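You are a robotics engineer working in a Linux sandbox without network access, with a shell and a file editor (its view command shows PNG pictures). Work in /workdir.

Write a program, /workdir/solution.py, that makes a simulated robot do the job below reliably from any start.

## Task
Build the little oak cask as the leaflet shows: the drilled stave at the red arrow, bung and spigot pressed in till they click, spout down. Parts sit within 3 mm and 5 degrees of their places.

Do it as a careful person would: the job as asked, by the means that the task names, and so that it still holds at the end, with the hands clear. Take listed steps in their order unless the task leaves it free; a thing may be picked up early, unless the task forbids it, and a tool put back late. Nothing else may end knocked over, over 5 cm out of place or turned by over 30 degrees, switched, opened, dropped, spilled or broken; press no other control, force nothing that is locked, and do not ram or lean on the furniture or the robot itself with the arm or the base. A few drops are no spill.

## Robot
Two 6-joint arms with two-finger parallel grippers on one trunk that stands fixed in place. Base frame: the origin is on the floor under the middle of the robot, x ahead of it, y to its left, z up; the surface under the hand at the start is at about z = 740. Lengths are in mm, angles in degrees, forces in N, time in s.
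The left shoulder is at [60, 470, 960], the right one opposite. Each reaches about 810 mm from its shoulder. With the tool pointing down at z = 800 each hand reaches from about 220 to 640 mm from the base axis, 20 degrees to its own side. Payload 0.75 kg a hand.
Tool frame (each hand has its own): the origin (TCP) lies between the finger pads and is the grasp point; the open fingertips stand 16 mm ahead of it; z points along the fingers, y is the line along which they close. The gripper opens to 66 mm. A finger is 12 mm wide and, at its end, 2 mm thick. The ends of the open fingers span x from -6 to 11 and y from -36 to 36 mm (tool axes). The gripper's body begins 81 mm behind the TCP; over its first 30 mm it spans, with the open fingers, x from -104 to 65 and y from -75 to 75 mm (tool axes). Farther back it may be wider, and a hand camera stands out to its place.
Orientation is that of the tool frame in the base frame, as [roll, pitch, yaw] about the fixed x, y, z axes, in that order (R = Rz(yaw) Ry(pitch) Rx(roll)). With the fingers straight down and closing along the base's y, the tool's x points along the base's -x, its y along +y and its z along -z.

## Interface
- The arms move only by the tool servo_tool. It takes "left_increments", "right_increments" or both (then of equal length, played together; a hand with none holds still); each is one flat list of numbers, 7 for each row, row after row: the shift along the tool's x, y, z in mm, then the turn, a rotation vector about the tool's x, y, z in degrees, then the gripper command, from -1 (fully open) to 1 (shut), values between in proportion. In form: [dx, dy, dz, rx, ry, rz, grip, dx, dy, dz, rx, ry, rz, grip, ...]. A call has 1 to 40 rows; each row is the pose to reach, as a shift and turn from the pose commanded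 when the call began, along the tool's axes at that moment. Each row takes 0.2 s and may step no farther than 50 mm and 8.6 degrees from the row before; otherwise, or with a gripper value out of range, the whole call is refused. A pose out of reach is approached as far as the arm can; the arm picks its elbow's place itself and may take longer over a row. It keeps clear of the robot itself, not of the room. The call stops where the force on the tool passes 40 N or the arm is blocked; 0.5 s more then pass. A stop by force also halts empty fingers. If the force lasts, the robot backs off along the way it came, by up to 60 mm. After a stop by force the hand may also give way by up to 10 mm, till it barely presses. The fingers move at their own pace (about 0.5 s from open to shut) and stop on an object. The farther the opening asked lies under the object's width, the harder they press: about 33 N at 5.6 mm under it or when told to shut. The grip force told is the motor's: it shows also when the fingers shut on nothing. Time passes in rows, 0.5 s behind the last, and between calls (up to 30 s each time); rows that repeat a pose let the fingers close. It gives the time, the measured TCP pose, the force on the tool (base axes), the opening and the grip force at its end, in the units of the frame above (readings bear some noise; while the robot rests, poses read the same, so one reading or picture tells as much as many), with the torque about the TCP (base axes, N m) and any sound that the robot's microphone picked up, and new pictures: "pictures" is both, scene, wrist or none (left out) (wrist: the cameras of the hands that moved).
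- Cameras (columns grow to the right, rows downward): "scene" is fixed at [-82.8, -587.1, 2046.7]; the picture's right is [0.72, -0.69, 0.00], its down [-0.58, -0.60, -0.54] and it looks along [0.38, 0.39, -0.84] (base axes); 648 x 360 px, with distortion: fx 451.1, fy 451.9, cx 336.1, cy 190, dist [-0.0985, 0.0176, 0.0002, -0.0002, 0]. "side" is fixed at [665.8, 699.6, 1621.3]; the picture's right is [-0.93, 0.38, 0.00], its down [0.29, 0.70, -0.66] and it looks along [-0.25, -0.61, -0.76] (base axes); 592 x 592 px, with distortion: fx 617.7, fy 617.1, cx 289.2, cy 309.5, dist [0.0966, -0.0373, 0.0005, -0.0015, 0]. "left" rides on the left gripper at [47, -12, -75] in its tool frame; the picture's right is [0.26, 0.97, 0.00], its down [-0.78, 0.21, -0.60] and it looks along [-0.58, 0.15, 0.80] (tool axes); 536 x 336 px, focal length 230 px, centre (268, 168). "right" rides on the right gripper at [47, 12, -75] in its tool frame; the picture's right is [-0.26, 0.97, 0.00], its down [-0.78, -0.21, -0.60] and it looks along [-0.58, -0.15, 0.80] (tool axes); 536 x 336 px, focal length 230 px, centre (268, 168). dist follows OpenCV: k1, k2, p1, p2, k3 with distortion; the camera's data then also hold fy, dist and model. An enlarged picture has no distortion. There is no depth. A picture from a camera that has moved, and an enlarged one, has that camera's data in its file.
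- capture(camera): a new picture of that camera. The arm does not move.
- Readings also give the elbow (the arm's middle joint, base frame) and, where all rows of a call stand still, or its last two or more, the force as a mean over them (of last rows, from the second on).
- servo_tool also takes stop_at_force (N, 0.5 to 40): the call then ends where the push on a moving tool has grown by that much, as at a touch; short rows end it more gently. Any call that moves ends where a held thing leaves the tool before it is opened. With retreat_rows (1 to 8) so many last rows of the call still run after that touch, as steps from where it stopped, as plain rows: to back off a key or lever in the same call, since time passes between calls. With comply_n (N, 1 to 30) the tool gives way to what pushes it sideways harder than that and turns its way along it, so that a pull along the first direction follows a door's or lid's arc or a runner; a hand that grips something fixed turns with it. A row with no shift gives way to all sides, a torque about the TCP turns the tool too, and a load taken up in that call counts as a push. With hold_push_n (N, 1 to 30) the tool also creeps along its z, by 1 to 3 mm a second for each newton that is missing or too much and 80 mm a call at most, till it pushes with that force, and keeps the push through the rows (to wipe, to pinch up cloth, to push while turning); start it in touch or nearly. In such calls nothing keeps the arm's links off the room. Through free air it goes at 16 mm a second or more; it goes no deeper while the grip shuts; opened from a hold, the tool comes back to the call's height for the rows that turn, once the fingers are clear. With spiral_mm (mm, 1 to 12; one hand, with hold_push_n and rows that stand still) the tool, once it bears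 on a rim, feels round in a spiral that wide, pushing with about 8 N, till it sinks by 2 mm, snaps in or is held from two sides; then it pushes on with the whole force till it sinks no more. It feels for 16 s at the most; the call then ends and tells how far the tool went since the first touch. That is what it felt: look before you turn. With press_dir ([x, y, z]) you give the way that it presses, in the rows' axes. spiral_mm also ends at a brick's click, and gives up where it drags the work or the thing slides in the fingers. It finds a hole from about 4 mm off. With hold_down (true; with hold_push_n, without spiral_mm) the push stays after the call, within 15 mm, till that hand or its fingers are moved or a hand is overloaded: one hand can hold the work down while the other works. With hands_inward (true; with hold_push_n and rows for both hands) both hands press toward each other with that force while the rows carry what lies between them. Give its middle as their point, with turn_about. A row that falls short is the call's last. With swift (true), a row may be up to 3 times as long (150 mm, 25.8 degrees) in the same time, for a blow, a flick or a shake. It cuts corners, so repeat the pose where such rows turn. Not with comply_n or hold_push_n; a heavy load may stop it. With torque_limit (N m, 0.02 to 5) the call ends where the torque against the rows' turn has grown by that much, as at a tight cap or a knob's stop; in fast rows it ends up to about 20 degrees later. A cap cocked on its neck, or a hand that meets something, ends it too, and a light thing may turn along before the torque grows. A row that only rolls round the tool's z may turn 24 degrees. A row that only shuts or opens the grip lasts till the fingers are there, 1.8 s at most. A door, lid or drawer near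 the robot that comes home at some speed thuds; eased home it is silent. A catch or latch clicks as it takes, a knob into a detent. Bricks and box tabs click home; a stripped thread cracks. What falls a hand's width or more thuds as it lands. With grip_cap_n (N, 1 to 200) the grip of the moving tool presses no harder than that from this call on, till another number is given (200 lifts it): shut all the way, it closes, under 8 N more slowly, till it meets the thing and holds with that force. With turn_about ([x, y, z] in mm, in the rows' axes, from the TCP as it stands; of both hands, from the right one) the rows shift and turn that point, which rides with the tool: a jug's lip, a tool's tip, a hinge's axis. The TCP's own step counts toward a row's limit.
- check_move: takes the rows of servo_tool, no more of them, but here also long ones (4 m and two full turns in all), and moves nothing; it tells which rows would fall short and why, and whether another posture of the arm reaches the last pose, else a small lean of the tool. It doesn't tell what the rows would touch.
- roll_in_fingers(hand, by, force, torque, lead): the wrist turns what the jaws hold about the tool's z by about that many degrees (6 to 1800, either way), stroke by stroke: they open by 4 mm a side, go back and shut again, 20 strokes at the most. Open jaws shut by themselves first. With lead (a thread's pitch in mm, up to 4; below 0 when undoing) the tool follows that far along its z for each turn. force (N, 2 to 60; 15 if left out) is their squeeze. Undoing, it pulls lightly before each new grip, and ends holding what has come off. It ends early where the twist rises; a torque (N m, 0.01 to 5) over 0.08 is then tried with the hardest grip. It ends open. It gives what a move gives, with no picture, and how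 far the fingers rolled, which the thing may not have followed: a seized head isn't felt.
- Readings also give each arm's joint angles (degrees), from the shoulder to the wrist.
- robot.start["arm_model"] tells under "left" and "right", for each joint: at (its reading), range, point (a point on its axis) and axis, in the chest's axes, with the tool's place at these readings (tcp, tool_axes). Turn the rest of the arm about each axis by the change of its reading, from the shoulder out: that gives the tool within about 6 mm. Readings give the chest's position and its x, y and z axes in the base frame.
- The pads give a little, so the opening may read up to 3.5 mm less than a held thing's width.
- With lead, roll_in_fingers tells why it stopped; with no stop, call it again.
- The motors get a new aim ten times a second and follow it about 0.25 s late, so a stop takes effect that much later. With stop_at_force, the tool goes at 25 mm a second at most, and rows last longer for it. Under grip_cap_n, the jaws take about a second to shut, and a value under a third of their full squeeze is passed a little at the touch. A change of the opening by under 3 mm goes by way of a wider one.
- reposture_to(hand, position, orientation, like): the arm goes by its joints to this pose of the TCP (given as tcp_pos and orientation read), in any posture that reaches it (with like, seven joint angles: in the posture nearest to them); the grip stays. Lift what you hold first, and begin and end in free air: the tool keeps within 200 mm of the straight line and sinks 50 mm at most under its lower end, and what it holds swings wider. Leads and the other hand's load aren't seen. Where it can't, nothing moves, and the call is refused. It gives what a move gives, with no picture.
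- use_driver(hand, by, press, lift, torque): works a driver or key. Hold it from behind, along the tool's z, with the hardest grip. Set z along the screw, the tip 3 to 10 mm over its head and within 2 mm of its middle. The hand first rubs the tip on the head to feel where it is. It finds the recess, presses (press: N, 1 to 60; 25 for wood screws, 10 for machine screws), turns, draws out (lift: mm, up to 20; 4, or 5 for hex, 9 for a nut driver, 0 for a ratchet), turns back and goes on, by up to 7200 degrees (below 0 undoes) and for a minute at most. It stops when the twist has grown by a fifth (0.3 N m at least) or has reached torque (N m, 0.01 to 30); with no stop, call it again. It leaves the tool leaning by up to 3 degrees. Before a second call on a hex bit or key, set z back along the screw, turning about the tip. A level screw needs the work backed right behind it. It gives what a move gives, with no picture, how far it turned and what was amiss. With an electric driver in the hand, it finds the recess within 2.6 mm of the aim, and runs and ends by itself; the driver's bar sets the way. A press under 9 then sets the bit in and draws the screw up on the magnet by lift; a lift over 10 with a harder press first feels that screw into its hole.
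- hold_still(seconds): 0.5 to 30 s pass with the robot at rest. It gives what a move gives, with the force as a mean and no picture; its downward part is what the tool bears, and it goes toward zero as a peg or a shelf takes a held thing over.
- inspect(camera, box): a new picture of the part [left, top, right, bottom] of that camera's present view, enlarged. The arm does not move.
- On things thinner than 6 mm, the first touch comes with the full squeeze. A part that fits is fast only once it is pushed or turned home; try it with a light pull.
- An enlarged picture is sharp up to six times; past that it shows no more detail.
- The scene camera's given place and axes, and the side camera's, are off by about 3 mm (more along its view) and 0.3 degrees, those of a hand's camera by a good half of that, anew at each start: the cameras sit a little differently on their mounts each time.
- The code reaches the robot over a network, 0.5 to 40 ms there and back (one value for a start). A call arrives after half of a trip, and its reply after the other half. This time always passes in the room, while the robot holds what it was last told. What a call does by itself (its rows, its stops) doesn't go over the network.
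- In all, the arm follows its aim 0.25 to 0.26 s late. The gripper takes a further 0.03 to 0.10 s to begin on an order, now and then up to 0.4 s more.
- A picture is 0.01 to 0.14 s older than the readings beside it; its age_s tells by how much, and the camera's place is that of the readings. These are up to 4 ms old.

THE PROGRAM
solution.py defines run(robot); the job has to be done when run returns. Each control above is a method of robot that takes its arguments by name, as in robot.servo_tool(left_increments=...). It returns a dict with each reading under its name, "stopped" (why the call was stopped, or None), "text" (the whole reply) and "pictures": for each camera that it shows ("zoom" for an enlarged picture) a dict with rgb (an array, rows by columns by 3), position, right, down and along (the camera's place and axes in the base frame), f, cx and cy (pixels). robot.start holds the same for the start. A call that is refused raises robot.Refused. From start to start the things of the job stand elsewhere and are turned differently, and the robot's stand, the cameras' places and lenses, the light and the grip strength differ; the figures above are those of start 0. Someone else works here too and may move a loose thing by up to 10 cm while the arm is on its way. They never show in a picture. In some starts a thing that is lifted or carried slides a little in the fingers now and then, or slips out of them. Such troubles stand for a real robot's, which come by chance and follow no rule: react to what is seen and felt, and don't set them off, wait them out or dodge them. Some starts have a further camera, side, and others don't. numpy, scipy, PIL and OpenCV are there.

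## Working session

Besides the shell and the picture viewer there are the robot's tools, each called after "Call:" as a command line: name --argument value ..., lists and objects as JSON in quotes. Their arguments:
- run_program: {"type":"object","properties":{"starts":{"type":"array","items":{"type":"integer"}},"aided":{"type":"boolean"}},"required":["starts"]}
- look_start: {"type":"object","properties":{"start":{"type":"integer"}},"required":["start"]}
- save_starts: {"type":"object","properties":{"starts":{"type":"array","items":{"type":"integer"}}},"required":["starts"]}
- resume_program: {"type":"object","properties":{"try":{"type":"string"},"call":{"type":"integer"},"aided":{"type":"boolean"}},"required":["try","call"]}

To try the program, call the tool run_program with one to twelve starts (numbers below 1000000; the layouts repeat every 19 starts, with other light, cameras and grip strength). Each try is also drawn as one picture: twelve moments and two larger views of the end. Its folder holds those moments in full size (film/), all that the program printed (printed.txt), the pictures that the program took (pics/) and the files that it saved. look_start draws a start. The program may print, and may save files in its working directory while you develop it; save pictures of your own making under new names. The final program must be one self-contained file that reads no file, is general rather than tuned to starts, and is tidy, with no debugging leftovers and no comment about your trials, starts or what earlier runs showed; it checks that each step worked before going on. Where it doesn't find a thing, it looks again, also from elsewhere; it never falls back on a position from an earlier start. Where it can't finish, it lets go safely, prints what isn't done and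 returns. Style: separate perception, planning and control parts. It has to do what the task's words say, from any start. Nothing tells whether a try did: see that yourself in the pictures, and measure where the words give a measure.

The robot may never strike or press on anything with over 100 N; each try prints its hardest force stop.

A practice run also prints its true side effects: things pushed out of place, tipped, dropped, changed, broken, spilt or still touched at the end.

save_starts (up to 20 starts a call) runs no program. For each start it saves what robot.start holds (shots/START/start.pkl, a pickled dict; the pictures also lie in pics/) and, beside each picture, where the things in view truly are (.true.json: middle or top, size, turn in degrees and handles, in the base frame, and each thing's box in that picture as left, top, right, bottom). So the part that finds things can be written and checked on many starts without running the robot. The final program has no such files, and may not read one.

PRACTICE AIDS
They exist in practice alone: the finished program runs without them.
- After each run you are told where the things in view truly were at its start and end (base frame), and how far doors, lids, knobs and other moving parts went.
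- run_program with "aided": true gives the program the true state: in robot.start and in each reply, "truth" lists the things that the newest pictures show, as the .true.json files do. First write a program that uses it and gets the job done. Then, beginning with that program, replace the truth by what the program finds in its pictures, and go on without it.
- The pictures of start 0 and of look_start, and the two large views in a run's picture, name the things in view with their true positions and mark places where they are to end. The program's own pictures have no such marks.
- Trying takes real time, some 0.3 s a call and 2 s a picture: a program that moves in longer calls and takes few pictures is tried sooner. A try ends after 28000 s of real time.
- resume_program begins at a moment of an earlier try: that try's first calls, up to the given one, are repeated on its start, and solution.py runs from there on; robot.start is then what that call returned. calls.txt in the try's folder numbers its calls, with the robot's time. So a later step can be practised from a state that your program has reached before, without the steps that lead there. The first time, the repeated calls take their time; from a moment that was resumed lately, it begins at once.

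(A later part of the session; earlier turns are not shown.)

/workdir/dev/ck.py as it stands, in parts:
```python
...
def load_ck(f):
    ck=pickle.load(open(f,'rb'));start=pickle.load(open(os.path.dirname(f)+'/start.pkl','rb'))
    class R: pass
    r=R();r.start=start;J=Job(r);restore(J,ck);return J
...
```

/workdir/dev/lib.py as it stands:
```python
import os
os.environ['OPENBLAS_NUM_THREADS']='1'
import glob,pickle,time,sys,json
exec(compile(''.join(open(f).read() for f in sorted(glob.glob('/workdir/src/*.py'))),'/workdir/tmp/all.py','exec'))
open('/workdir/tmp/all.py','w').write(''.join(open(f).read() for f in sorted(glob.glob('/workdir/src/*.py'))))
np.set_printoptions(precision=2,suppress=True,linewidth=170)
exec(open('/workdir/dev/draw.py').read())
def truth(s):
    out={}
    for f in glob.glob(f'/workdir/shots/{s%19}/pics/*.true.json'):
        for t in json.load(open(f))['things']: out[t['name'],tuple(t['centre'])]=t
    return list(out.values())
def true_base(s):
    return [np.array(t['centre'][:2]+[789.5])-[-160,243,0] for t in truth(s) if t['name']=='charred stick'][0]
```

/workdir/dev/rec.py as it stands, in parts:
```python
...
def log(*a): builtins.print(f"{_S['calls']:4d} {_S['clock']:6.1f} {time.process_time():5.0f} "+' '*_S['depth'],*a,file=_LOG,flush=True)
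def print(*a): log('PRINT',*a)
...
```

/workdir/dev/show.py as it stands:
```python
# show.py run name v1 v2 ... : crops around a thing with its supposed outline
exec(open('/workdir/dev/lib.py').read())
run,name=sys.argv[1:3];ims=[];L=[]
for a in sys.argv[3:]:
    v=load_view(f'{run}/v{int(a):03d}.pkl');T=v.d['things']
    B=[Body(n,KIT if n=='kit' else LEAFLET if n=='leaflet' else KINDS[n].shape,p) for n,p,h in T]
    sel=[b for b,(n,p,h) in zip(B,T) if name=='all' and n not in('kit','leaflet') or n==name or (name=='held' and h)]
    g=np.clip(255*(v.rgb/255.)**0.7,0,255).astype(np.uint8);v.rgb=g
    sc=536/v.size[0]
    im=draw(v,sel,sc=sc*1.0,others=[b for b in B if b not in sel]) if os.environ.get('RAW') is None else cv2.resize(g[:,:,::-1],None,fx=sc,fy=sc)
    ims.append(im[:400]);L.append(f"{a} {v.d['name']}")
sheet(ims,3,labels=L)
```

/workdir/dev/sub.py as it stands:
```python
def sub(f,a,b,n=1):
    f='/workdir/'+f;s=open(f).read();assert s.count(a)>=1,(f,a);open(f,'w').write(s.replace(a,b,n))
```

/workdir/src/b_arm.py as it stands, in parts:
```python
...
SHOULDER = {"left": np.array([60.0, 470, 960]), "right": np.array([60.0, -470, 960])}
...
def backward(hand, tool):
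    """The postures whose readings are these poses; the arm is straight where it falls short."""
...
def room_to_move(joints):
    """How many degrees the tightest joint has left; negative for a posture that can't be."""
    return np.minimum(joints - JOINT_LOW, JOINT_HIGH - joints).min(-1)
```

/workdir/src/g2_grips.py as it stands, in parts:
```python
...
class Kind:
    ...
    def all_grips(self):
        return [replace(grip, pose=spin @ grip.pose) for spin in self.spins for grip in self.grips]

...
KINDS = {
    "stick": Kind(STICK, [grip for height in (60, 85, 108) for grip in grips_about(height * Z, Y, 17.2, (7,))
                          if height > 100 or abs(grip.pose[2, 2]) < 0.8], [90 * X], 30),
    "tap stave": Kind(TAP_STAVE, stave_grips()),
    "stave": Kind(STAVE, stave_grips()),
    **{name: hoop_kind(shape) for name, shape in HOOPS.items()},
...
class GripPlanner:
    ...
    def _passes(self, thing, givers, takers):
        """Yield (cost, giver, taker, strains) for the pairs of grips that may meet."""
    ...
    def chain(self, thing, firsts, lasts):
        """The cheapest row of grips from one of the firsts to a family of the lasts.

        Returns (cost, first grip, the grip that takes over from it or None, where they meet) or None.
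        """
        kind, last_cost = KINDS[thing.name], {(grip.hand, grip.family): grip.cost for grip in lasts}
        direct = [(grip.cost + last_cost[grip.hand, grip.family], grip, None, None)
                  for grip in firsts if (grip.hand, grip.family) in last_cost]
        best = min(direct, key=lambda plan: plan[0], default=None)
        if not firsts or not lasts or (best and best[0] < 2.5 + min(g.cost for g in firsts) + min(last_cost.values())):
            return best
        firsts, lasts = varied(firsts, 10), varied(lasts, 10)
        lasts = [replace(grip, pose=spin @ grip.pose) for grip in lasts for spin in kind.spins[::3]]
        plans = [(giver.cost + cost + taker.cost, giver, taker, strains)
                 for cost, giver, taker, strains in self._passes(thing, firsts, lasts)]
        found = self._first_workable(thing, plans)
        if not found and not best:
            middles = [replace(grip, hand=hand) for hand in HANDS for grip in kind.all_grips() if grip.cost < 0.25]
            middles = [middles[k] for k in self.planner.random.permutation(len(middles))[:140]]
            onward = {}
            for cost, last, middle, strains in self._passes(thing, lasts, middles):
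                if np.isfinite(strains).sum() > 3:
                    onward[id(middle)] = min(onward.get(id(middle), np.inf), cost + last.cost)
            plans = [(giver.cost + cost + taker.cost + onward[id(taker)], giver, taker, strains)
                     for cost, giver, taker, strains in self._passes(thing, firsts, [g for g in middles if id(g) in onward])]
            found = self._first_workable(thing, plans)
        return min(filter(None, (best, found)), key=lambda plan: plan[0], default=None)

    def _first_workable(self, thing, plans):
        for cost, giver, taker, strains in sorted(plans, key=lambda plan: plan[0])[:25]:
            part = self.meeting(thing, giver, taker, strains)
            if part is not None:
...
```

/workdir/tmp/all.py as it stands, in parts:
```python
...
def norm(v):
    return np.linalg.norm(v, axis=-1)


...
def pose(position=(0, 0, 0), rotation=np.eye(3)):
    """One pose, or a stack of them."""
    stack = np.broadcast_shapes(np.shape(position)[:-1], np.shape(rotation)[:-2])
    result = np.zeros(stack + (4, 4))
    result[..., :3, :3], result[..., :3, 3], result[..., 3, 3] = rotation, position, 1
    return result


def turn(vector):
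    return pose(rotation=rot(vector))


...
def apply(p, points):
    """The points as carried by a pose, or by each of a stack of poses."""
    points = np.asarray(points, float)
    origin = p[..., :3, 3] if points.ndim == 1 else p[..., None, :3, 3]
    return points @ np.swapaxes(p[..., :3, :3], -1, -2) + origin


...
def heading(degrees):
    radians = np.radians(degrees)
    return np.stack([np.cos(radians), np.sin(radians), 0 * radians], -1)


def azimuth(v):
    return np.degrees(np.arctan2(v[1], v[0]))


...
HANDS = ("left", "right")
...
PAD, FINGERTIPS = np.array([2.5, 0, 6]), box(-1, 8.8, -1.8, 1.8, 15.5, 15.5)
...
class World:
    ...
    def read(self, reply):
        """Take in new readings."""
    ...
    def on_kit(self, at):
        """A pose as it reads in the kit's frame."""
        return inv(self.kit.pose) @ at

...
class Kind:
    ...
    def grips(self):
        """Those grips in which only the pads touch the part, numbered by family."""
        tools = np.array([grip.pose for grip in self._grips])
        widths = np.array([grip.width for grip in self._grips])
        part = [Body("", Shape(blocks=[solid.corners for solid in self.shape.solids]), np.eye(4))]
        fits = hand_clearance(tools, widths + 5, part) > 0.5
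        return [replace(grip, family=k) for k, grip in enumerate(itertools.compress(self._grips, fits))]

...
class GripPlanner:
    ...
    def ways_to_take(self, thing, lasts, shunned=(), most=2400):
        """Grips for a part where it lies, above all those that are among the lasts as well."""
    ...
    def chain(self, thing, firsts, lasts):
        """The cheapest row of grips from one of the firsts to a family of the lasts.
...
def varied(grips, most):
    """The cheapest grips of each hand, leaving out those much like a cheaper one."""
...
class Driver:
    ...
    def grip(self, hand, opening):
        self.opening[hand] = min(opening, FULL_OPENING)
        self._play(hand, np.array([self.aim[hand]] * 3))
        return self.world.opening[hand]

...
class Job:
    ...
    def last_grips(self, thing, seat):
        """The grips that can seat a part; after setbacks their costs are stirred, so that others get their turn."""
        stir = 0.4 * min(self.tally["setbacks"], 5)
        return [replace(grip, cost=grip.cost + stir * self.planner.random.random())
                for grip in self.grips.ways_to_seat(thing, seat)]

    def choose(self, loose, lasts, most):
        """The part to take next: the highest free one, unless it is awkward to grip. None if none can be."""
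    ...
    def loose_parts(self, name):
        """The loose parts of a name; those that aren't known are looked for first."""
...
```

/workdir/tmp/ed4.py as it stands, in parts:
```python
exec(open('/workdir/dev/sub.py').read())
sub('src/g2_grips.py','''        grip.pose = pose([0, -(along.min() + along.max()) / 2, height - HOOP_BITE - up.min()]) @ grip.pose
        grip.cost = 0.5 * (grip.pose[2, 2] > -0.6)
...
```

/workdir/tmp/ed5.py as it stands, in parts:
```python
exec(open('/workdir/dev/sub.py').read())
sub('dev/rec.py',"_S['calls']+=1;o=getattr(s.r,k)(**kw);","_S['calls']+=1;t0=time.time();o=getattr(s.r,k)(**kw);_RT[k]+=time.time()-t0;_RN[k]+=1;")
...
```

View /workdir/tmp/m.png

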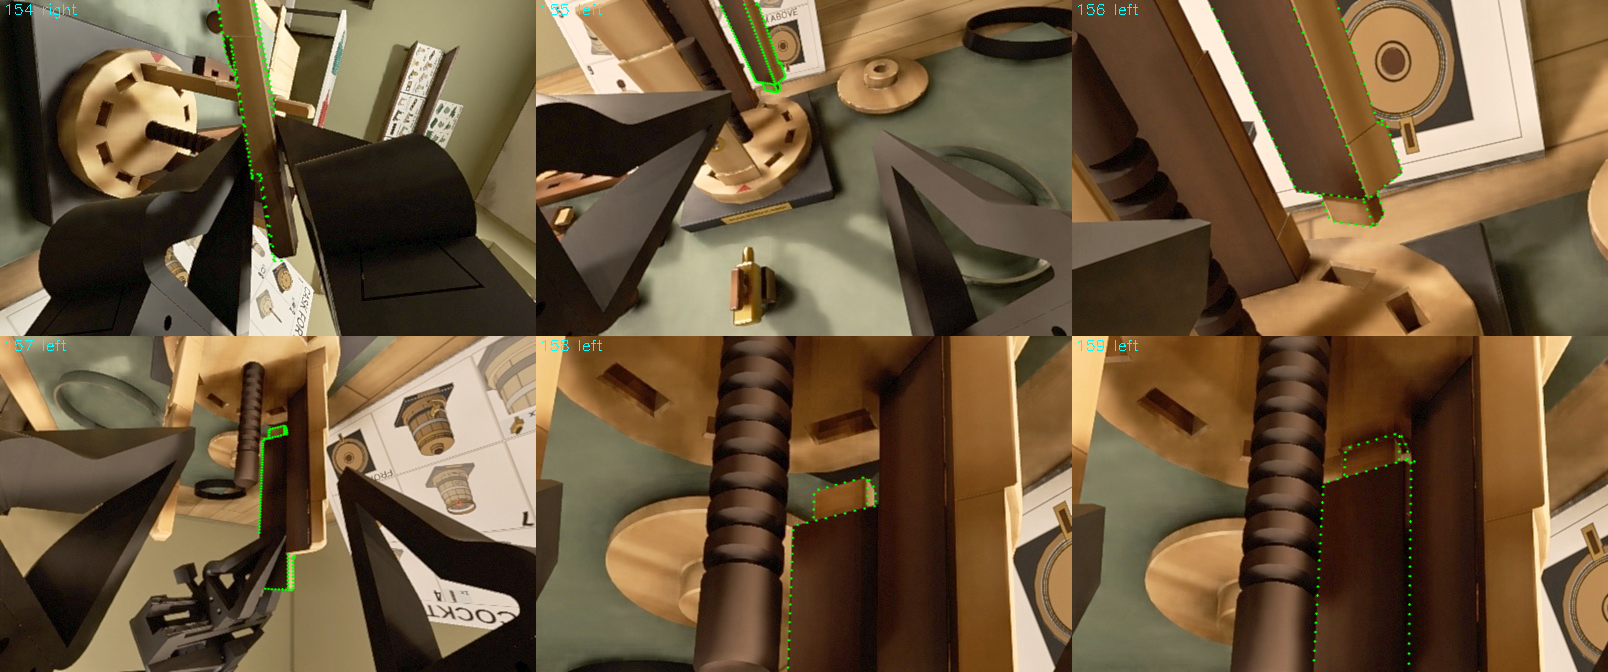

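```bash
cd /workdir && cat src/e_world.py
```

```text
# ======================================================================================
# Perception: one Kalman filter over the arms' errors, the cameras' mounts and all things.
# ======================================================================================

FIXED_CAMERAS = ("scene", "side")


def doubt(mm, degrees):
    """The covariance of a twist, from one size or three for its shift and for its turn."""
    return np.diag(np.r_[np.broadcast_to(mm, 3), np.broadcast_to(degrees, 3)] ** 2.0)


def hinged(spread, lever):
    """The doubt in a pose, told about a point that lies so far from the one that it was told about."""
    carry = np.eye(6)
    carry[:3, 3:] = np.radians(np.cross(np.eye(3), lever)).T
    return carry @ spread @ carry.T


IN_FRONT, IN_FRONT_DOUBT = pose([520, 0, 740 - TABLE_LEVEL]), doubt([50, 70, 4], [0.1, 0.1, 2])


def camera_pose(picture):
    return frame(picture["position"], picture["along"], picture["down"])


def hand_bodies(hand, tool, opening):
    return [Body(hand, PALM, tool),
            *[Body(hand, FINGERS[side], tool @ pose(side * opening / 2 * Y)) for side in (1, -1)]]


def arm_bodies(hand, tool, elbow, opening):
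    """The palm, the two fingers, the forearm and the upper arm."""
    wrist = apply(tool, -HAND_LENGTH * Z)
    sideways = np.cross(Z, wrist - SHOULDER[hand])
    return hand_bodies(hand, tool, opening) + [Body(hand, LIMB, frame(elbow, wrist - elbow, sideways)),
                                               Body(hand, LIMB, frame(SHOULDER[hand], elbow - SHOULDER[hand], sideways))]


class Thing(Body):
    """A body whose pose is estimated: against the kit, or in the hand that holds it."""

    def __init__(self, name, shape, slot):
        super().__init__(name, shape, np.eye(4))
        self.slot, self.anchor, self.holder, self.seated, self.drilled = slot, np.eye(4), None, False, 0.0


class World:
    def __init__(self, start):
        self.state, self.spread = np.zeros(0), np.zeros((0, 0))
        self.things, self.joints, self.opening = [], {}, {}
        self.arm_slots = {hand: self._new_slot(np.diag(ARM_ERROR_SIZE ** 2)) for hand in HANDS}
        self.mounts = dict(CAMERA_MOUNT)
        self.camera_slots = {hand: self._new_slot(doubt(1.7, 0.2)) for hand in HANDS}
        for name in FIXED_CAMERAS:
            if name in start["pictures"]:
                self.mounts[name] = camera_pose(start["pictures"][name])
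                self.camera_slots[name] = self._new_slot(doubt([3, 3, 6], 0.3))
        self.free_slots = []
        self.kit = Thing("kit", KIT, self._new_slot(IN_FRONT_DOUBT))
        self.kit.anchor = IN_FRONT
        self.things.append(self.kit)
        self.read(start)

    def _new_slot(self, spread):
        self.state = np.r_[self.state, np.zeros(len(spread))]
        self.spread = block_diag(self.spread, spread)
        return np.arange(len(self.state) - len(spread), len(self.state))

    def read(self, reply):
        """Take in new readings."""
        for hand in HANDS:
            axes = Rotation.from_euler("xyz", reply[hand + "_orientation"], degrees=True).as_matrix()
            joints = backward(hand, pose(reply[hand + "_tcp_pos"], axes))
            if hand in self.joints:
                self.jog(hand, np.exp(-np.abs(joints - self.joints[hand]) / 1.5))
            self.joints[hand], self.opening[hand] = joints, reply[hand + "_gripper_width"]
        self._refresh()

    def jog(self, hand, kept=np.full(6, 0.5)):
        """After a move or a touch, only a share is kept of what was known of the joints' play."""
        play = self.arm_slots[hand][PLAY]
        self.state[play] *= kept
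        self.spread[play] *= kept[:, None]
        self.spread[:, play] *= kept
        self.spread[play, play] += ARM_ERROR_SIZE[PLAY] ** 2 * (1 - kept ** 2)
        self._refresh()

    def reach(self, hand, joints):
        """Where the tool and the elbow truly are at these readings."""
        return forward(hand, joints, self.state[self.arm_slots[hand]])

    def posture(self, hand, tool):
        """The readings at which the tool truly has this pose."""
        errors = self.state[self.arm_slots[hand]]
        aim = pose(-errors[SHIFT]) @ tool
        for _ in range(2):
            joints = backward(hand, aim) - errors[OFFSET] - errors[PLAY]
            aim = aim @ inv(forward(hand, joints, errors)[0]) @ tool
        return backward(hand, aim) - errors[OFFSET] - errors[PLAY]

    def tool(self, hand, state=None):
        state = self.state if state is None else state
        return forward(hand, self.joints[hand], state[..., self.arm_slots[hand]])[0]

    def mount(self, name, state=None):
        twist = (self.state if state is None else state)[..., self.camera_slots[name]]
        return self.mounts[name] @ pose(twist[..., :3], rot(twist[..., 3:]))

    def camera(self, name, state=None):
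        return self.tool(name, state) @ self.mount(name, state) if name in HANDS else self.mount(name, state)

    def _pose_of(self, thing, state):
        twist = state[..., thing.slot]
        if thing.holder:
            return self.tool(thing.holder, state) @ nudged(pose(PAD), twist) @ pose(-PAD) @ thing.anchor
        placed = thing.shape.nudged(thing.anchor, twist)
        return placed if thing is self.kit else self._pose_of(self.kit, state) @ placed

    def _refresh(self):
        for thing in self.things:
            thing.pose = self._pose_of(thing, self.state)

    def on_kit(self, at):
        """A pose as it reads in the kit's frame."""
        return inv(self.kit.pose) @ at

    def add(self, name, shape, at, spread):
        thing = Thing(name, shape, self.free_slots.pop() if self.free_slots else self._new_slot(spread))
        self.things.append(thing)
        self.put(thing, at, spread)
        return thing

    def forget(self, thing):
        self.things.remove(thing)
        self.free_slots.append(thing.slot)

    def put(self, thing, at, spread, holder=None):
        """Start afresh on a thing. The doubt of a held one is about the pads, in the tool's axes."""
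        thing.holder, thing.anchor = holder, inv(self.tool(holder) if holder else self.kit.pose) @ at
        self.state[thing.slot] = self.spread[thing.slot] = self.spread[:, thing.slot] = 0
        self.loosen(thing, spread)
        self._refresh()

    def count_as_seated(self, thing, seated=True):
        """The edges of the seated staves serve as the kit's own."""
        thing.seated = seated
        self.kit.shape = KIT.joined([Body(stave.name, stave.shape, self.on_kit(stave.pose))
                                     for stave in self.things if stave.seated and "stave" in stave.name])

    def loosen(self, thing, spread):
        self.spread[np.ix_(thing.slot, thing.slot)] += spread

    def named(self, name):
        return [thing for thing in self.things if thing.name == name]

    def held_by(self, hand):
        return [thing for thing in self.things if thing.holder == hand]

    def arm(self, hand):
        return arm_bodies(hand, *self.reach(hand, self.joints[hand]), self.opening[hand])

    def in_the_way(self, name):
        """The parts of the robot that can hide things from this camera."""
        return [body for hand in HANDS for body in self.arm(hand)
                if hand != name or body.shape in FINGERS.values()]

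    def view(self, name, picture):
        return View(picture, self.camera(name), self.in_the_way(name))

    def measure(self, name, view, thing, sure=(4.0, 0.3, 1.5), **search):
        """Find a thing in the view just taken by this camera, and learn from it if it is clear."""
        others = [other for other in self.things if other is not thing]
        noise, ray = doubt(0.15, 0.08), thing.centre - view.eye
        noise[:3, :3] += np.outer(ray, ray) * (0 if thing is self.kit else 0.003) ** 2
        return self._measure(name, view, thing, lambda state: self._pose_of(thing, state),
                             others, sure, noise, search)

    def measure_fingers(self, hand, view):
        """Learn where the camera sits on the hand from the open fingers in its view."""
        view = copy.copy(view)
        view.occluders = []
        return self._measure(hand, view, Body(hand, OPEN_FINGERS, self.tool(hand)),
                             lambda state: self.tool(hand, state), [], (8.0, 0.35, 2.0), doubt(0.5, 0.5), {})

    def _measure(self, name, view, body, pose_of, others, sure, noise, search):
        camera, start = self.camera(name), pose_of(self.state)

        def seeming_twist(state):
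            return body.shape.twist(start, camera @ inv(self.camera(name, state)) @ pose_of(state))

        slopes = seeming_twist(self.state + 0.01 * np.eye(len(self.state))).T / 0.01
        expected = slopes @ self.spread @ slopes.T + noise
        view.pose = camera
        fit = locate([view], body, expected, others, **search)
        if np.any(np.array([fit.score, fit.share + min(fit.score, 16) / 400, fit.lead]) < sure):
            return None
        gain = self.spread @ slopes.T @ np.linalg.inv(expected)
        seen, change = body.shape.twist(start, fit.pose), np.zeros(len(self.state))
        for _ in range(3):
            change = gain @ (seen - seeming_twist(self.state + change) + slopes @ change)
        self.state += change
        self.spread -= gain @ (expected - fit.spread) @ gain.T
        self.spread = (self.spread + self.spread.T) / 2
        self._refresh()
        view.pose, view.occluders = self.camera(name), self.in_the_way(name)
        return fit

    def doubt_between(self, thing, point, other):
        """How far a point that rides on a thing may be off against the other, in its least known direction."""
        def place(state):
            return apply(inv(self._pose_of(other, state)) @ self._pose_of(thing, state), point)

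        slopes = (place(self.state + 0.01 * np.eye(len(self.state))) - place(self.state)).T / 0.01
        return np.sqrt(np.linalg.eigvalsh(slopes @ self.spread @ slopes.T)[-1])
```

```bash
cd /workdir && cat > dev/pecks.py <<'E'
import sys,re,numpy as np
rows=[]
for run in sys.argv[1:]:
    L=open(run+'/log.txt').read().split('\n');cur=None
    for l in L:
        if ' insertion ' in l:
            cur=dict(run=run[-2:],call=int(l.split()[0]),name=re.search(r'insertion (.*?)@',l)[1],S=re.search(r'S\((.*?)\)',l)[1],pecks=0,sd=[],miss=[],fit='');rows.append(cur)
        elif cur:
            if l.rstrip().endswith('hover .'):cur['pecks']+=1
            m=re.search(r' miss (UNSEEN )?\[(.*?)\].* sd ([\d.]+)',l)
            if m:cur['sd'].append(float(m[3]));cur['miss'].append([float(x) for x in m[2].split()])
            if 'miss fit' in l and not cur['fit']:cur['fit']=l.split('views')[1]
            if '== CK' in l and 'end' not in cur:cur['end']=int(l.split()[0])
            if ' push ' in l and 'dislodge' not in l and 'done' not in cur:cur['push']=cur.get('push',0)+1
            if ' take ' in l or 'dislodge' in l:cur['done']=1
sd=np.array([np.median(r['sd']) if r['sd'] else 0 for r in rows]);p=np.array([r['pecks'] for r in rows])
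for lo,hi in((0,.4),(.4,.5),(.5,.6),(.6,.8),(.8,1),(1,9)):
    k=(sd>lo)&(sd<=hi);print(lo,hi,k.sum(),p[k].mean().round(2) if k.any() else '')
for r,s in zip(rows,sd):
    if s>.8 or r['pecks']>3 or 'NOT' in r['fit'] or r.get('push') or (r['miss'] and r['miss'][-1][1]>3.2):print(r['run'],r['call'],r['name'],r['S'],'pecks',r['pecks'],'sd',s,'calls',r.get('end',0)-r['call'],'last',r['miss'][-1:],r['fit'],'push',r.get('push',0))
E
python dev/pecks.py runs/022_start* | cut -c1-170
```

```text
0 0.4 77 1.17
0.4 0.5 9 1.11
0.5 0.6 7 1.0
0.6 0.8 5 1.2
0.8 1 5 1.0
1 9 12 1.5
19 393 stave -72 pecks 1 sd 1.81 calls 16 last [[0.96, 0.47, 0.89]]  164/0.67/395 [-0.5   0.74  1.13] home push 0
19 494 stave -108 pecks 1 sd 2.38 calls 15 last [[0.84, 0.49, 0.66]]  132/0.64/342 [-0.12  1.28  1.22] home push 0
20 416 stave -72 pecks 1 sd 0.74 calls 16 last [[-0.66, 0.72, 0.34]]  112/0.57/350 [2.51 0.75 2.26] NOT HOME push 0
20 967 spigot 180 pecks 1 sd 0.32 calls 21 last [[3.09, 3.65, 0.63]]  114/0.68/269 [0.26 0.95 0.71] home push 0
21 75 stick 0 pecks 1 sd 0.92 calls 22 last [[-0.56, 2.01, 0.61]]  92/0.66/231 [3.43 0.23 0.18] NOT HOME push 0
21 159 stave 0 pecks 1 sd 0.895 calls 23 last [[-0.96, 3.37, 0.68]]  145/0.58/441 [0.21 0.73 1.11] home push 0
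21 274 stave -36 pecks 1 sd 1.045 calls 15 last [[-0.34, 2.31, 0.47]]  150/0.60/425 [-0.78  1.18  0.6 ] home push 0
21 381 stave -72 pecks 1 sd 0.87 calls 18 last [[-0.18, 0.27, 0.59]]  182/0.66/444 [-0.83  0.49  1.07] home push 0
21 505 stave -108 pecks 1 sd 1.03 calls 17 last [[1.31, 1.1, 0.83]]  147/0.58/449 [0.7  0.89 0.13] home push 0
21 555 stave 144 pecks 1 sd 2.62 calls 18 last [[0.76, 4.53, 0.69]]  189/0.64/488 [0.12 0.53 0.25] home push 0
21 663 iron hoop 0 pecks 1 sd 0.3 calls 17 last [[123.11, 0.7, 0.27]]  2/0.30/157 [88.53  6.43  2.78] NOT HOME push 0
22 354 stave -36 pecks 2 sd 1.5150000000000001 calls 26 last [[0.1, 3.13, 0.29]]  181/0.57/566 [-0.64  1.02  0.68] home push 0
22 409 stave 72 pecks 2 sd 1.06 calls 35 last [[10.05, 4.45, 2.73]]  38/0.35/404 [0.37 2.18 0.48] home push 0
22 562 stave -72 pecks 1 sd 0.85 calls 17 last [[-0.39, 0.55, 0.33]]  263/0.65/651 [0.17 0.53 0.06] home push 0
23 303 stave -36 pecks 4 sd 1.4649999999999999 calls 59 last [[8.64, 7.24, 0.98]]  24/0.35/281 [0.03 3.98 7.22] NOT HOME push 0
26 233 stave 36 pecks 1 sd 1.56 calls 21 last [[0.21, 4.12, 1.12]]  123/0.51/479 [-0.08  0.66  0.88] home push 0
28 413 stave -72 pecks 1 sd 1.1300000000000001 calls 16 last [[0.2, 1.46, 0.51]]  180/0.70/400 [0.31 0.84 0.27] home push 0
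33 82 stick 0 pecks 1 sd 0.695 calls 27 last [[1.95, 3.78, 0.1]]  103/0.63/273 [1.44 0.48 0.35] home push 0
33 362 stave -36 pecks 2 sd 2.17 calls 27 last [[-0.74, 3.94, 0.95]]  150/0.66/362 [-0.29  0.69  0.39] home push 0
33 561 stave 108 pecks 9 sd 0.33 calls 75 last [[3.58, 3.91, 0.84]]  162/0.56/530 [-0.02  1.05  0.31] home push 0
34 75 stick 0 pecks 1 sd 0.93 calls 20 last [[0.7, 0.46, 1.39]]  104/0.60/300 [-0.29  0.66  0.14] home push 0
34 236 stave 36 pecks 1 sd 0.345 calls 17 last [[1.1, 2.3, 1.61]]  194/0.56/623 [2.55 0.49 2.5 ] NOT HOME push 1
34 315 stave -36 pecks 1 sd 1.29 calls 16 last [[0.34, 0.98, 0.78]]  195/0.60/555 [0.18 1.65 0.51] home push 0
```

```bash
cd /workdir && cat dev/ck.py | head -30; cat > tmp/d32.py <<'E'
exec(open('/workdir/dev/ck.py').read())
J=load_ck('runs/022_start32/ck0158.pkl');w=J.world;seat=J.seats[2]
loose=J.loose_parts('stave');lasts=J.last_grips(loose[0],seat)
for g in sorted(lasts,key=lambda g:g.cost)[:30]:print(g.hand,round(g.cost,1),g.family,round(g.width),apply(g.pose,PAD).round(),g.pose[:3,2].round(2),g.pose[:3,0].round(2))
t=J.choose(loose,lasts,2400);print(w.on_kit(t.pose)[:3,3])
F=J.grips.ways_to_take(t,lasts)
for g in varied(F,10):print(g.hand,round(g.cost,1),g.family,round(g.width),apply(g.pose,PAD).round(),g.pose[:3,2].round(2))
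for k in range(3):t0=time.time();p=J.grips.chain(t,F,lasts);print(p and p[0],time.time()-t0)
E
timeout 200 python -u tmp/d32.py
```

```text
# load a checkpoint offline (needs dev/lib.py)
_s=open('/workdir/dev/rec.py').read();exec(_s[_s.index('def restore'):_s.index('def run(')])
def load_ck(f):
    ck=pickle.load(open(f,'rb'));start=pickle.load(open(os.path.dirname(f)+'/start.pkl','rb'))
    class R: pass
    r=R();r.start=start;J=Job(r);restore(J,ck);return J
def moves(run): return [[np.array(x) if isinstance(x,list) else x for x in json.loads(l)] for l in open(run+'/moves.txt')]Traceback (most recent call last):
  File "/workdir/tmp/d32.py", line 2, in <module>
    J=load_ck('runs/022_start32/ck0158.pkl');w=J.world;seat=J.seats[2]
  File "<string>", line 4, in load_ck
NameError: name 'pickle' is not defined. Did you forget to import 'pickle'?
```

```bash
cd /workdir && sed -i "1i exec(open('/workdir/dev/lib.py').read())" tmp/d32.py; timeout 200 python -u tmp/d32.py
```

```text
right 0.4 158 12 [-1.  0. 86.] [ 0.    0.87 -0.5 ] [0.   0.5  0.87]
right 0.4 156 12 [-1.  0. 86.] [ 0.    0.71 -0.71] [0.   0.71 0.71]
right 0.4 159 12 [-1.  0. 86.] [ 0.    0.87 -0.5 ] [ 0.   -0.5  -0.87]
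right 0.5 157 12 [-1.  0. 86.] [ 0.    0.71 -0.71] [ 0.   -0.71 -0.71]
right 0.5 230 12 [ -1.   0. 110.] [ 0.    0.87 -0.5 ] [0.   0.5  0.87]
right 0.5 228 12 [ -1.   0. 110.] [ 0.    0.71 -0.71] [0.   0.71 0.71]
right 0.5 83 15 [ 0.  0. 58.] [ 0.    0.71 -0.71] [ 0.   -0.71 -0.71]
right 0.5 84 15 [ 0.  0. 58.] [ 0.    0.87 -0.5 ] [0.   0.5  0.87]
right 0.5 231 12 [ -1.   0. 110.] [ 0.    0.87 -0.5 ] [ 0.   -0.5  -0.87]
right 0.5 85 15 [ 0.  0. 58.] [ 0.    0.87 -0.5 ] [ 0.   -0.5  -0.87]
right 0.5 229 12 [ -1.   0. 110.] [ 0.    0.71 -0.71] [ 0.   -0.71 -0.71]
right 0.6 233 12 [ -1.   0. 110.] [ 0.    0.97 -0.26] [ 0.   -0.26 -0.97]
right 0.6 232 12 [ -1.   0. 110.] [ 0.    0.97 -0.26] [0.   0.26 0.97]
right 0.6 17 15 [ 0.  0. 30.] [ 0.    0.87 -0.5 ] [ 0.   -0.5  -0.87]
right 0.6 299 9 [ -2.   0. 135.] [ 0.    0.97 -0.26] [0.   0.26 0.97]
right 0.6 297 9 [ -2.   0. 135.] [ 0.    0.87 -0.5 ] [0.   0.5  0.87]
right 0.6 295 9 [ -2.   0. 135.] [ 0.    0.71 -0.71] [0.   0.71 0.71]
right 0.6 300 9 [ -2.   0. 135.] [ 0.    0.97 -0.26] [ 0.   -0.26 -0.97]
right 0.6 298 9 [ -2.   0. 135.] [ 0.    0.87 -0.5 ] [ 0.   -0.5  -0.87]
right 0.6 161 12 [-1.  0. 86.] [ 0.    0.97 -0.26] [ 0.   -0.26 -0.97]
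right 0.6 160 12 [-1.  0. 86.] [ 0.    0.97 -0.26] [0.   0.26 0.97]
right 0.7 296 9 [ -2.   0. 135.] [ 0.    0.71 -0.71] [ 0.   -0.71 -0.71]
right 0.7 15 15 [ 0.  0. 30.] [ 0.    0.71 -0.71] [ 0.   -0.71 -0.71]
right 0.8 316 33 [ -2.   0. 137.] [ 0.71  0.   -0.71] [0.71 0.   0.71]
right 0.8 302 9 [ -2.   0. 135.] [ 0.  1. -0.] [ 0. -0. -1.]
right 0.9 301 9 [ -2.   0. 135.] [ 0.  1. -0.] [0. 0. 1.]
right 0.9 433 9 [ -2.   0. 142.] [ 0.    0.97 -0.26] [0.   0.26 0.97]
right 0.9 87 15 [ 0.  0. 58.] [ 0.    0.97 -0.26] [ 0.   -0.26 -0.97]
right 0.9 431 9 [ -2.   0. 142.] [ 0.    0.87 -0.5 ] [0.   0.5  0.87]
right 0.9 434 9 [ -2.   0. 142.] [ 0.    0.97 -0.26] [ 0.   -0.26 -0.97]
[ 35.61 244.47 -21.61]
left 0.0 83 15 [ 0.  0. 58.] [ 0.    0.71 -0.71]
left 0.0 84 15 [ 0.  0. 58.] [ 0.    0.87 -0.5 ]
left 0.0 157 12 [-1.  0. 86.] [ 0.    0.71 -0.71]
left 0.0 153 12 [-1.  0. 86.] [ 0.    0.26 -0.97]
left 0.0 154 12 [-1.  0. 86.] [ 0.    0.5  -0.87]
left 0.0 158 12 [-1.  0. 86.] [ 0.    0.87 -0.5 ]
left 0.0 296 9 [ -2.   0. 135.] [ 0.    0.71 -0.71]
left 0.0 226 12 [ -1.   0. 110.] [ 0.    0.5  -0.87]
left 0.0 233 12 [ -1.   0. 110.] [ 0.    0.97 -0.26]
left 0.0 232 12 [ -1.   0. 110.] [ 0.    0.97 -0.26]
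None 1.3219058513641357
None 1.3689427375793457
None 1.3409080505371094
```

```bash
cd /workdir && python - <<'E'
exec(open('dev/sub.py').read())
sub('src/g2_grips.py','''        firsts, lasts = varied(firsts, 10), varied(lasts, 10)
        lasts = [replace(grip, pose=spin @ grip.pose) for grip in lasts for spin in kind.spins[::3]]
        plans = [(giver.cost + cost + taker.cost, giver, taker, strains)
                 for cost, giver, taker, strains in self._passes(thing, firsts, lasts)]
        found = self._first_workable(thing, plans)
        if not found and not best:
            middles = [replace(grip, hand=hand) for hand in HANDS for grip in kind.all_grips() if grip.cost < 0.25]
            middles = [middles[k] for k in self.planner.random.permutation(len(middles))[:140]]
            onward = {}
            for cost, last, middle, strains in self._passes(thing, lasts, middles):
                if np.isfinite(strains).sum() > 3:
                    onward[id(middle)] = min(onward.get(id(middle), np.inf), cost + last.cost)
            plans = [(giver.cost + cost + taker.cost + onward[id(taker)], giver, taker, strains)
                     for cost, giver, taker, strains in self._passes(thing, firsts, [g for g in middles if id(g) in onward])]
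            found = self._first_workable(thing, plans)
        return min(filter(None, (best, found)), key=lambda plan: plan[0], default=None)

    def _first_workable(self, thing, plans):
        for cost, giver, taker, strains in sorted(plans, key=lambda plan: plan[0])[:25]:
''','''        for most in (10, 30):
            takers = [replace(grip, pose=spin @ grip.pose) for grip in varied(lasts, most) for spin in kind.spins[::3]]
            found = self._best_pass(thing, varied(firsts, most), takers)
            if found or best:
                return min(filter(None, (best, found)), key=lambda plan: plan[0])
        return self._best_pass(thing, varied(firsts, 10), self._middles(thing, takers))

    def _middles(self, thing, lasts):
        """Some firm grips, each with the cost of going on from it to one of the lasts; a high one if it can't."""
        firm = [replace(grip, hand=hand) for hand in HANDS for grip in KINDS[thing.name].all_grips() if grip.cost < 0.25]
        middles = [firm[k] for k in self.planner.random.permutation(len(firm))[:140]]
        onward = {id(grip): 12.0 for grip in middles}
        for cost, last, middle, strains in self._passes(thing, varied(lasts, 12), middles):
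            if np.isfinite(strains).sum() > 3:
                onward[id(middle)] = min(onward[id(middle)], cost + last.cost)
        return [replace(grip, cost=grip.cost + onward[id(grip)]) for grip in middles]

    def _best_pass(self, thing, givers, takers):
        plans = [(giver.cost + cost + taker.cost, giver, taker, strains)
                 for cost, giver, taker, strains in self._passes(thing, givers, takers)]
        for cost, giver, taker, strains in sorted(plans, key=lambda plan: plan[0])[:25]:
''')
E
cat >> tmp/d32.py <<'E'
print(len(F),p[1].pose[:3,2].round(2),p[2].pose[:3,2].round(2),p[2].cost)
t0=time.time();p=J.grips.chain(t,[varied(F,10)[0]],lasts);print(p and (p[0],p[2].cost),time.time()-t0)
E
timeout 200 python -u tmp/d32.py | tail -n 5
```

```text
4.426758019819969 1.6571378707885742
4.426758019819969 1.948418140411377
4.426758019819969 1.9574038982391357
85 [-0.71  0.   -0.71] [ 0.  1. -0.] 1.9026693056160946
(np.float64(14.393386466927433), 12.2) 1.0011699199676514
```

```bash
cd /workdir && cat src/b_arm.py; cat > tmp/tilt.py <<'E'
exec(open('/workdir/dev/lib.py').read())
for d in range(560,780,20):
    T=np.arange(-10,80);p=SHOULDER['left']*[1,1,0]+d*heading(-19)+747*Z
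    tools=pose(p)@turn(-19*Z)@turn(np.outer(180-T,Y))@pose(-15.5*Z)
    q=backward('left',tools);r=room_to_move(q)
    print(d,[int(T[r>m].min()) if (r>m).any() else None for m in (0,3,7,14)],q[r>3][:1].round())
E
timeout 100 python tmp/tilt.py
```

```text
# ======================================================================================
# Kinematics. Six joints: waist, shoulder, elbow, forearm roll, wrist pitch, tool roll.
# ======================================================================================

HANDS = ("left", "right")
OTHER = {"left": "right", "right": "left"}
SHOULDER = {"left": np.array([60.0, 470, 960]), "right": np.array([60.0, -470, 960])}
UPPER_ARM, FOREARM, HAND_LENGTH = np.array([59.55, 0, 300]), 300.0, 199.8
JOINT_LOW = np.array([-170, -98, 28, -168, 9, -168])
JOINT_HIGH = np.array([170, 66, 172, 168, 105, 168])
CAMERA_MOUNT = {"left": pose([47, -12, -75], rot([-31.15, -23.98, 72.46])),
                "right": pose([47, 12, -75], rot([-25.68, -33.38, 100.81]))}

# The ways in which an arm differs from its readings, and how large each usually is.
OFFSET, PLAY, SHIFT, LEAN, LENGTH, SAG = (slice(0, 6), slice(6, 12), slice(12, 15),
                                          slice(15, 17), slice(17, 20), slice(20, 23))
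ARM_ERROR_SIZE = np.array([1.2, 1.2, 1.2, 3, 3, 3] + [0.2, 0.1, 0.1, 0.25, 0.2, 0.3] + [4] * 3
                          + [0.3] * 2 + [1.5] * 3 + [0.6] * 3)


def spin(axis, degrees):
    """Rotation matrices about a coordinate axis, one for each angle."""
    radians = np.radians(degrees)
    i, j = (axis + 1) % 3, (axis + 2) % 3
    matrices = np.zeros(np.shape(radians) + (3, 3))
    matrices[..., axis, axis] = 1
    matrices[..., i, i] = matrices[..., j, j] = np.cos(radians)
    matrices[..., j, i] = np.sin(radians)
    matrices[..., i, j] = -np.sin(radians)
    return matrices


def forward(hand, joints, errors=np.zeros(len(ARM_ERROR_SIZE))):
    """The tool's pose and the elbow's place, for any number of postures or sets of errors."""
    q = joints + errors[..., OFFSET] + errors[..., PLAY]
    upper = np.sin(np.radians(q[..., 1] + 11))
    fore = np.sin(np.radians(q[..., 1] + q[..., 2]))
    tool = (fore * np.cos(np.radians(q[..., 4])) + np.cos(np.radians(q[..., 1] + q[..., 2]))
            * np.sin(np.radians(q[..., 4])) * np.cos(np.radians(q[..., 3])))
    sag = errors[..., SAG] * np.stack([0.6 * upper + 0.4 * fore, fore, tool], -1)
    lean, stretch = errors[..., LEAN], 1 + errors[..., LENGTH] / 300
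    axes = (spin(0, lean[..., 0]) @ spin(1, lean[..., 1]) @ spin(2, q[..., 0])
            @ spin(1, q[..., 1] + sag[..., 0]))
    elbow = SHOULDER[hand] + errors[..., SHIFT] + axes @ UPPER_ARM * stretch[..., :1]
    axes = axes @ spin(1, q[..., 2] + sag[..., 1] - 90)
    wrist = elbow + axes[..., 0] * FOREARM * stretch[..., 1:2]
    axes = axes @ spin(0, q[..., 3]) @ spin(1, q[..., 4] + sag[..., 2] * np.cos(np.radians(q[..., 3])))
    axes = axes @ spin(0, q[..., 5]) @ spin(1, 90)
    return pose(wrist + axes[..., 2] * HAND_LENGTH * stretch[..., 2:], axes), elbow


def backward(hand, tool):
    """The postures whose readings are these poses; the arm is straight where it falls short."""
    reach = tool[..., :3, 3] - HAND_LENGTH * tool[..., :3, 2] - SHOULDER[hand]
    span, upper = norm(reach), norm(UPPER_ARM)
    crook = np.degrees(np.arctan2(UPPER_ARM[0], UPPER_ARM[2]))

    def corner(a, b, opposite):
        return np.degrees(np.arccos(np.clip((a * a + b * b - opposite ** 2) / (2 * a * b), -1, 1)))

    waist = np.degrees(np.arctan2(reach[..., 1], reach[..., 0]))
    shoulder = np.degrees(np.arccos(reach[..., 2] / span)) - corner(upper, span, FOREARM) - crook
    elbow = 180 - corner(upper, FOREARM, span) + crook
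    rest = spin(1, 90 - shoulder - elbow) @ spin(2, -waist) @ tool[..., :3, :3] @ spin(1, -90)
    wrist = np.degrees([np.arctan2(rest[..., 1, 0], -rest[..., 2, 0]),
                        np.arccos(np.clip(rest[..., 0, 0], -1, 1)),
                        np.arctan2(rest[..., 0, 1], rest[..., 0, 2])])
    return np.stack([waist, shoulder, elbow, *wrist], -1)


def room_to_move(joints):
    """How many degrees the tightest joint has left; negative for a posture that can't be."""
    return np.minimum(joints - JOINT_LOW, JOINT_HIGH - joints).min(-1)
560 [-8, -6, -2, 6] [[-19.  63.  43.  -0.  80.  -0.]]
580 [-2, 0, 3, 12] [[-19.  62.  45.   0.  73.  -0.]]
600 [3, 5, 9, 18] [[-19.  62.  44.   0.  69.  -0.]]
620 [8, 11, 15, 25] [[-19.  62.  46.  -0.  62.   0.]]
640 [14, 16, 21, None] [[-19.  63.  44.   0.  57.  -0.]]
660 [20, 23, 28, None] [[-19.  62.  47.  -0.  47.   0.]]
680 [27, 30, 37, None] [[-19.  63.  49.  -0.  38.   0.]]
700 [34, 39, None, None] [[-19.  63.  53.  -0.  25.   0.]]
720 [44, None, None, None] []
740 [None, None, None, None] []
760 [None, None, None, None] []
```

```bash
cd /workdir && python - <<'E'
import pickle
s=pickle.load(open('shots/9/start.pkl','rb'));m=s['arm_model']['left']
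print(m if not isinstance(m,dict) else {k:v for k,v in m.items() if k!='joints'})
for j in m['joints']:print(j)
E
python - <<'E'
exec(open('/workdir/dev/lib.py').read())
for s in range(19):
    o=[]
    for t in truth(s):
        if 'stave' in t['name']:
            c=np.array(t['centre']);v=c-SHOULDER['left'];d=norm(v[:2])
            if d>615 and c[2]<800:o.append(f"({c[0]-true_base(s)[0]:.0f},{c[1]-true_base(s)[1]:.0f},{c[2]:.0f}) d{d:.0f} off{abs((t['yaw']+90-azimuth(v)+90)%180-90):.0f}")
    print(s,*o)
E
```

```text
{'at': [50.23, 7.48, 0.0, 80.8, 0.01, 93.01, 49.98], 'range': [[-175.0, 175.0], [-104.0, 70.0], [0.0, 0.0], [2.0, 178.0], [-175.0, 175.0], [-105.0, 126.0], [-175.0, 175.0]], 'point': [[60.0, 470.0, -48.1], [60.0, 470.0, 0.0], [60.0, 470.0, 0.0], [122.7, 394.6, 289.7], [250.6, 241.0, 295.7], [314.6, 164.2, 298.7], [313.1, 166.0, 194.0]], 'axis': [[0.0, 0.0, -1.0], [0.7686, 0.6398, 0.0], [0.0, 0.0, 0.0], [0.7686, 0.6398, 0.0], [-0.6395, 0.7682, -0.03], [0.7686, 0.6398, -0.0002], [0.0145, -0.0171, 0.9997]], 'slides': [False, False, False, False, False, False, False], 'tcp': [311.8, 167.6, 99.0], 'tool_axes': [[-0.9999, 0.0034, 0.0137], [0.0036, 0.9998, 0.0171], [-0.0137, 0.0171, -0.9998]]}
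0 (154,328,755) d633 off16 (121,90,753) d704 off24
1 (165,296,762) d688 off14 (95,269,760) d627 off35 (107,210,766) d657 off85
2 (149,229,755) d643 off64 (119,81,757) d680 off29
3 (127,157,789) d699 off46
4 (138,283,749) d616 off70 (131,131,780) d665 off33
5 (165,303,751) d638 off26 (125,164,752) d645 off45
6 (212,428,746) d671 off7 (193,369,749) d651 off16
7 (179,377,748) d658 off36 (183,358,762) d666 off83 (93,183,756) d657 off42 (51,166,776) d632 off71
8 (231,273,746) d709 off43 (184,135,780) d711 off25
9 (186,203,772) d683 off15 (184,111,769) d731 off76
10 (185,293,751) d625 off45
11 (203,301,755) d675 off23 (185,229,748) d677 off41
12 (156,336,755) d623 off36 (150,278,755) d629 off37 (179,185,757) d686 off75
13 (205,366,749) d685 off41 (98,271,756) d618 off57 (161,197,762) d708 off34 (63,199,766) d623 off57
14 (121,424,749) d632 off43 (105,216,756) d671 off53
15 (106,227,756) d650 off81
16 (60,94,767) d623 off30 (183,413,746) d642 off53 (223,346,749) d687 off38
17 (165,372,754) d634 off10
18 (189,302,749) d674 off52 (162,176,795) d695 off21 (80,124,765) d651 off43Traceback (most recent call last):
  File "<stdin>", line 4, in <module>
KeyError: 'joints'
```

```bash
cd /workdir && awk '$1>=530 && $1<=580' runs/022_start28/log.txt | grep -E "PRINT|take |push|dislodge|forget|add|CK|lean.*-5" | cut -c1-125 | tail -n 8; grep " add stave" runs/022_start28/log.txt | head -12 | awk '{printf "%s ", $0}' | sed 's/ *[0-9]* *[0-9.]* *[0-9]* *add stave@/ /g'; timeout 100 python dev/show.py runs/022_start28 all $(grep -E " v[0-9]+ left" runs/022_start28/log.txt | awk '$1>25 && $1<56 {print substr($4,2)}' | head -4) $(awk '$1>=570 && $1<=578' runs/022_start28/log.txt | grep -E " v[0-9]+ left" | awk '{print substr($4,2)}' | tail -n 2)
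```

```text
 537 1099.8   261  == CK stave S(144) seated 9
 549 1120.1   264  == CK stave S(144) seated 9
 566 1156.1   272  == CK stave S(144) seated 9
 570 1156.1   274  == CK stave S(-144) seated 10
 570 1156.1   276  dislodge stave@[185. 111. -21.]
 576 1173.2   281   push stave@[175. 122. -42.] . . .
 [-88. 439. -26.] [-102.  346.  -15.] [  3. 212. -17.] [185. 111. -21.] [ 90. 298. -33.] [ 35. 190.  46.] [-101.  449.  -43.] [-70. 191.  47.] [186. 203. -18.] [-70. 244.  47.] 
```

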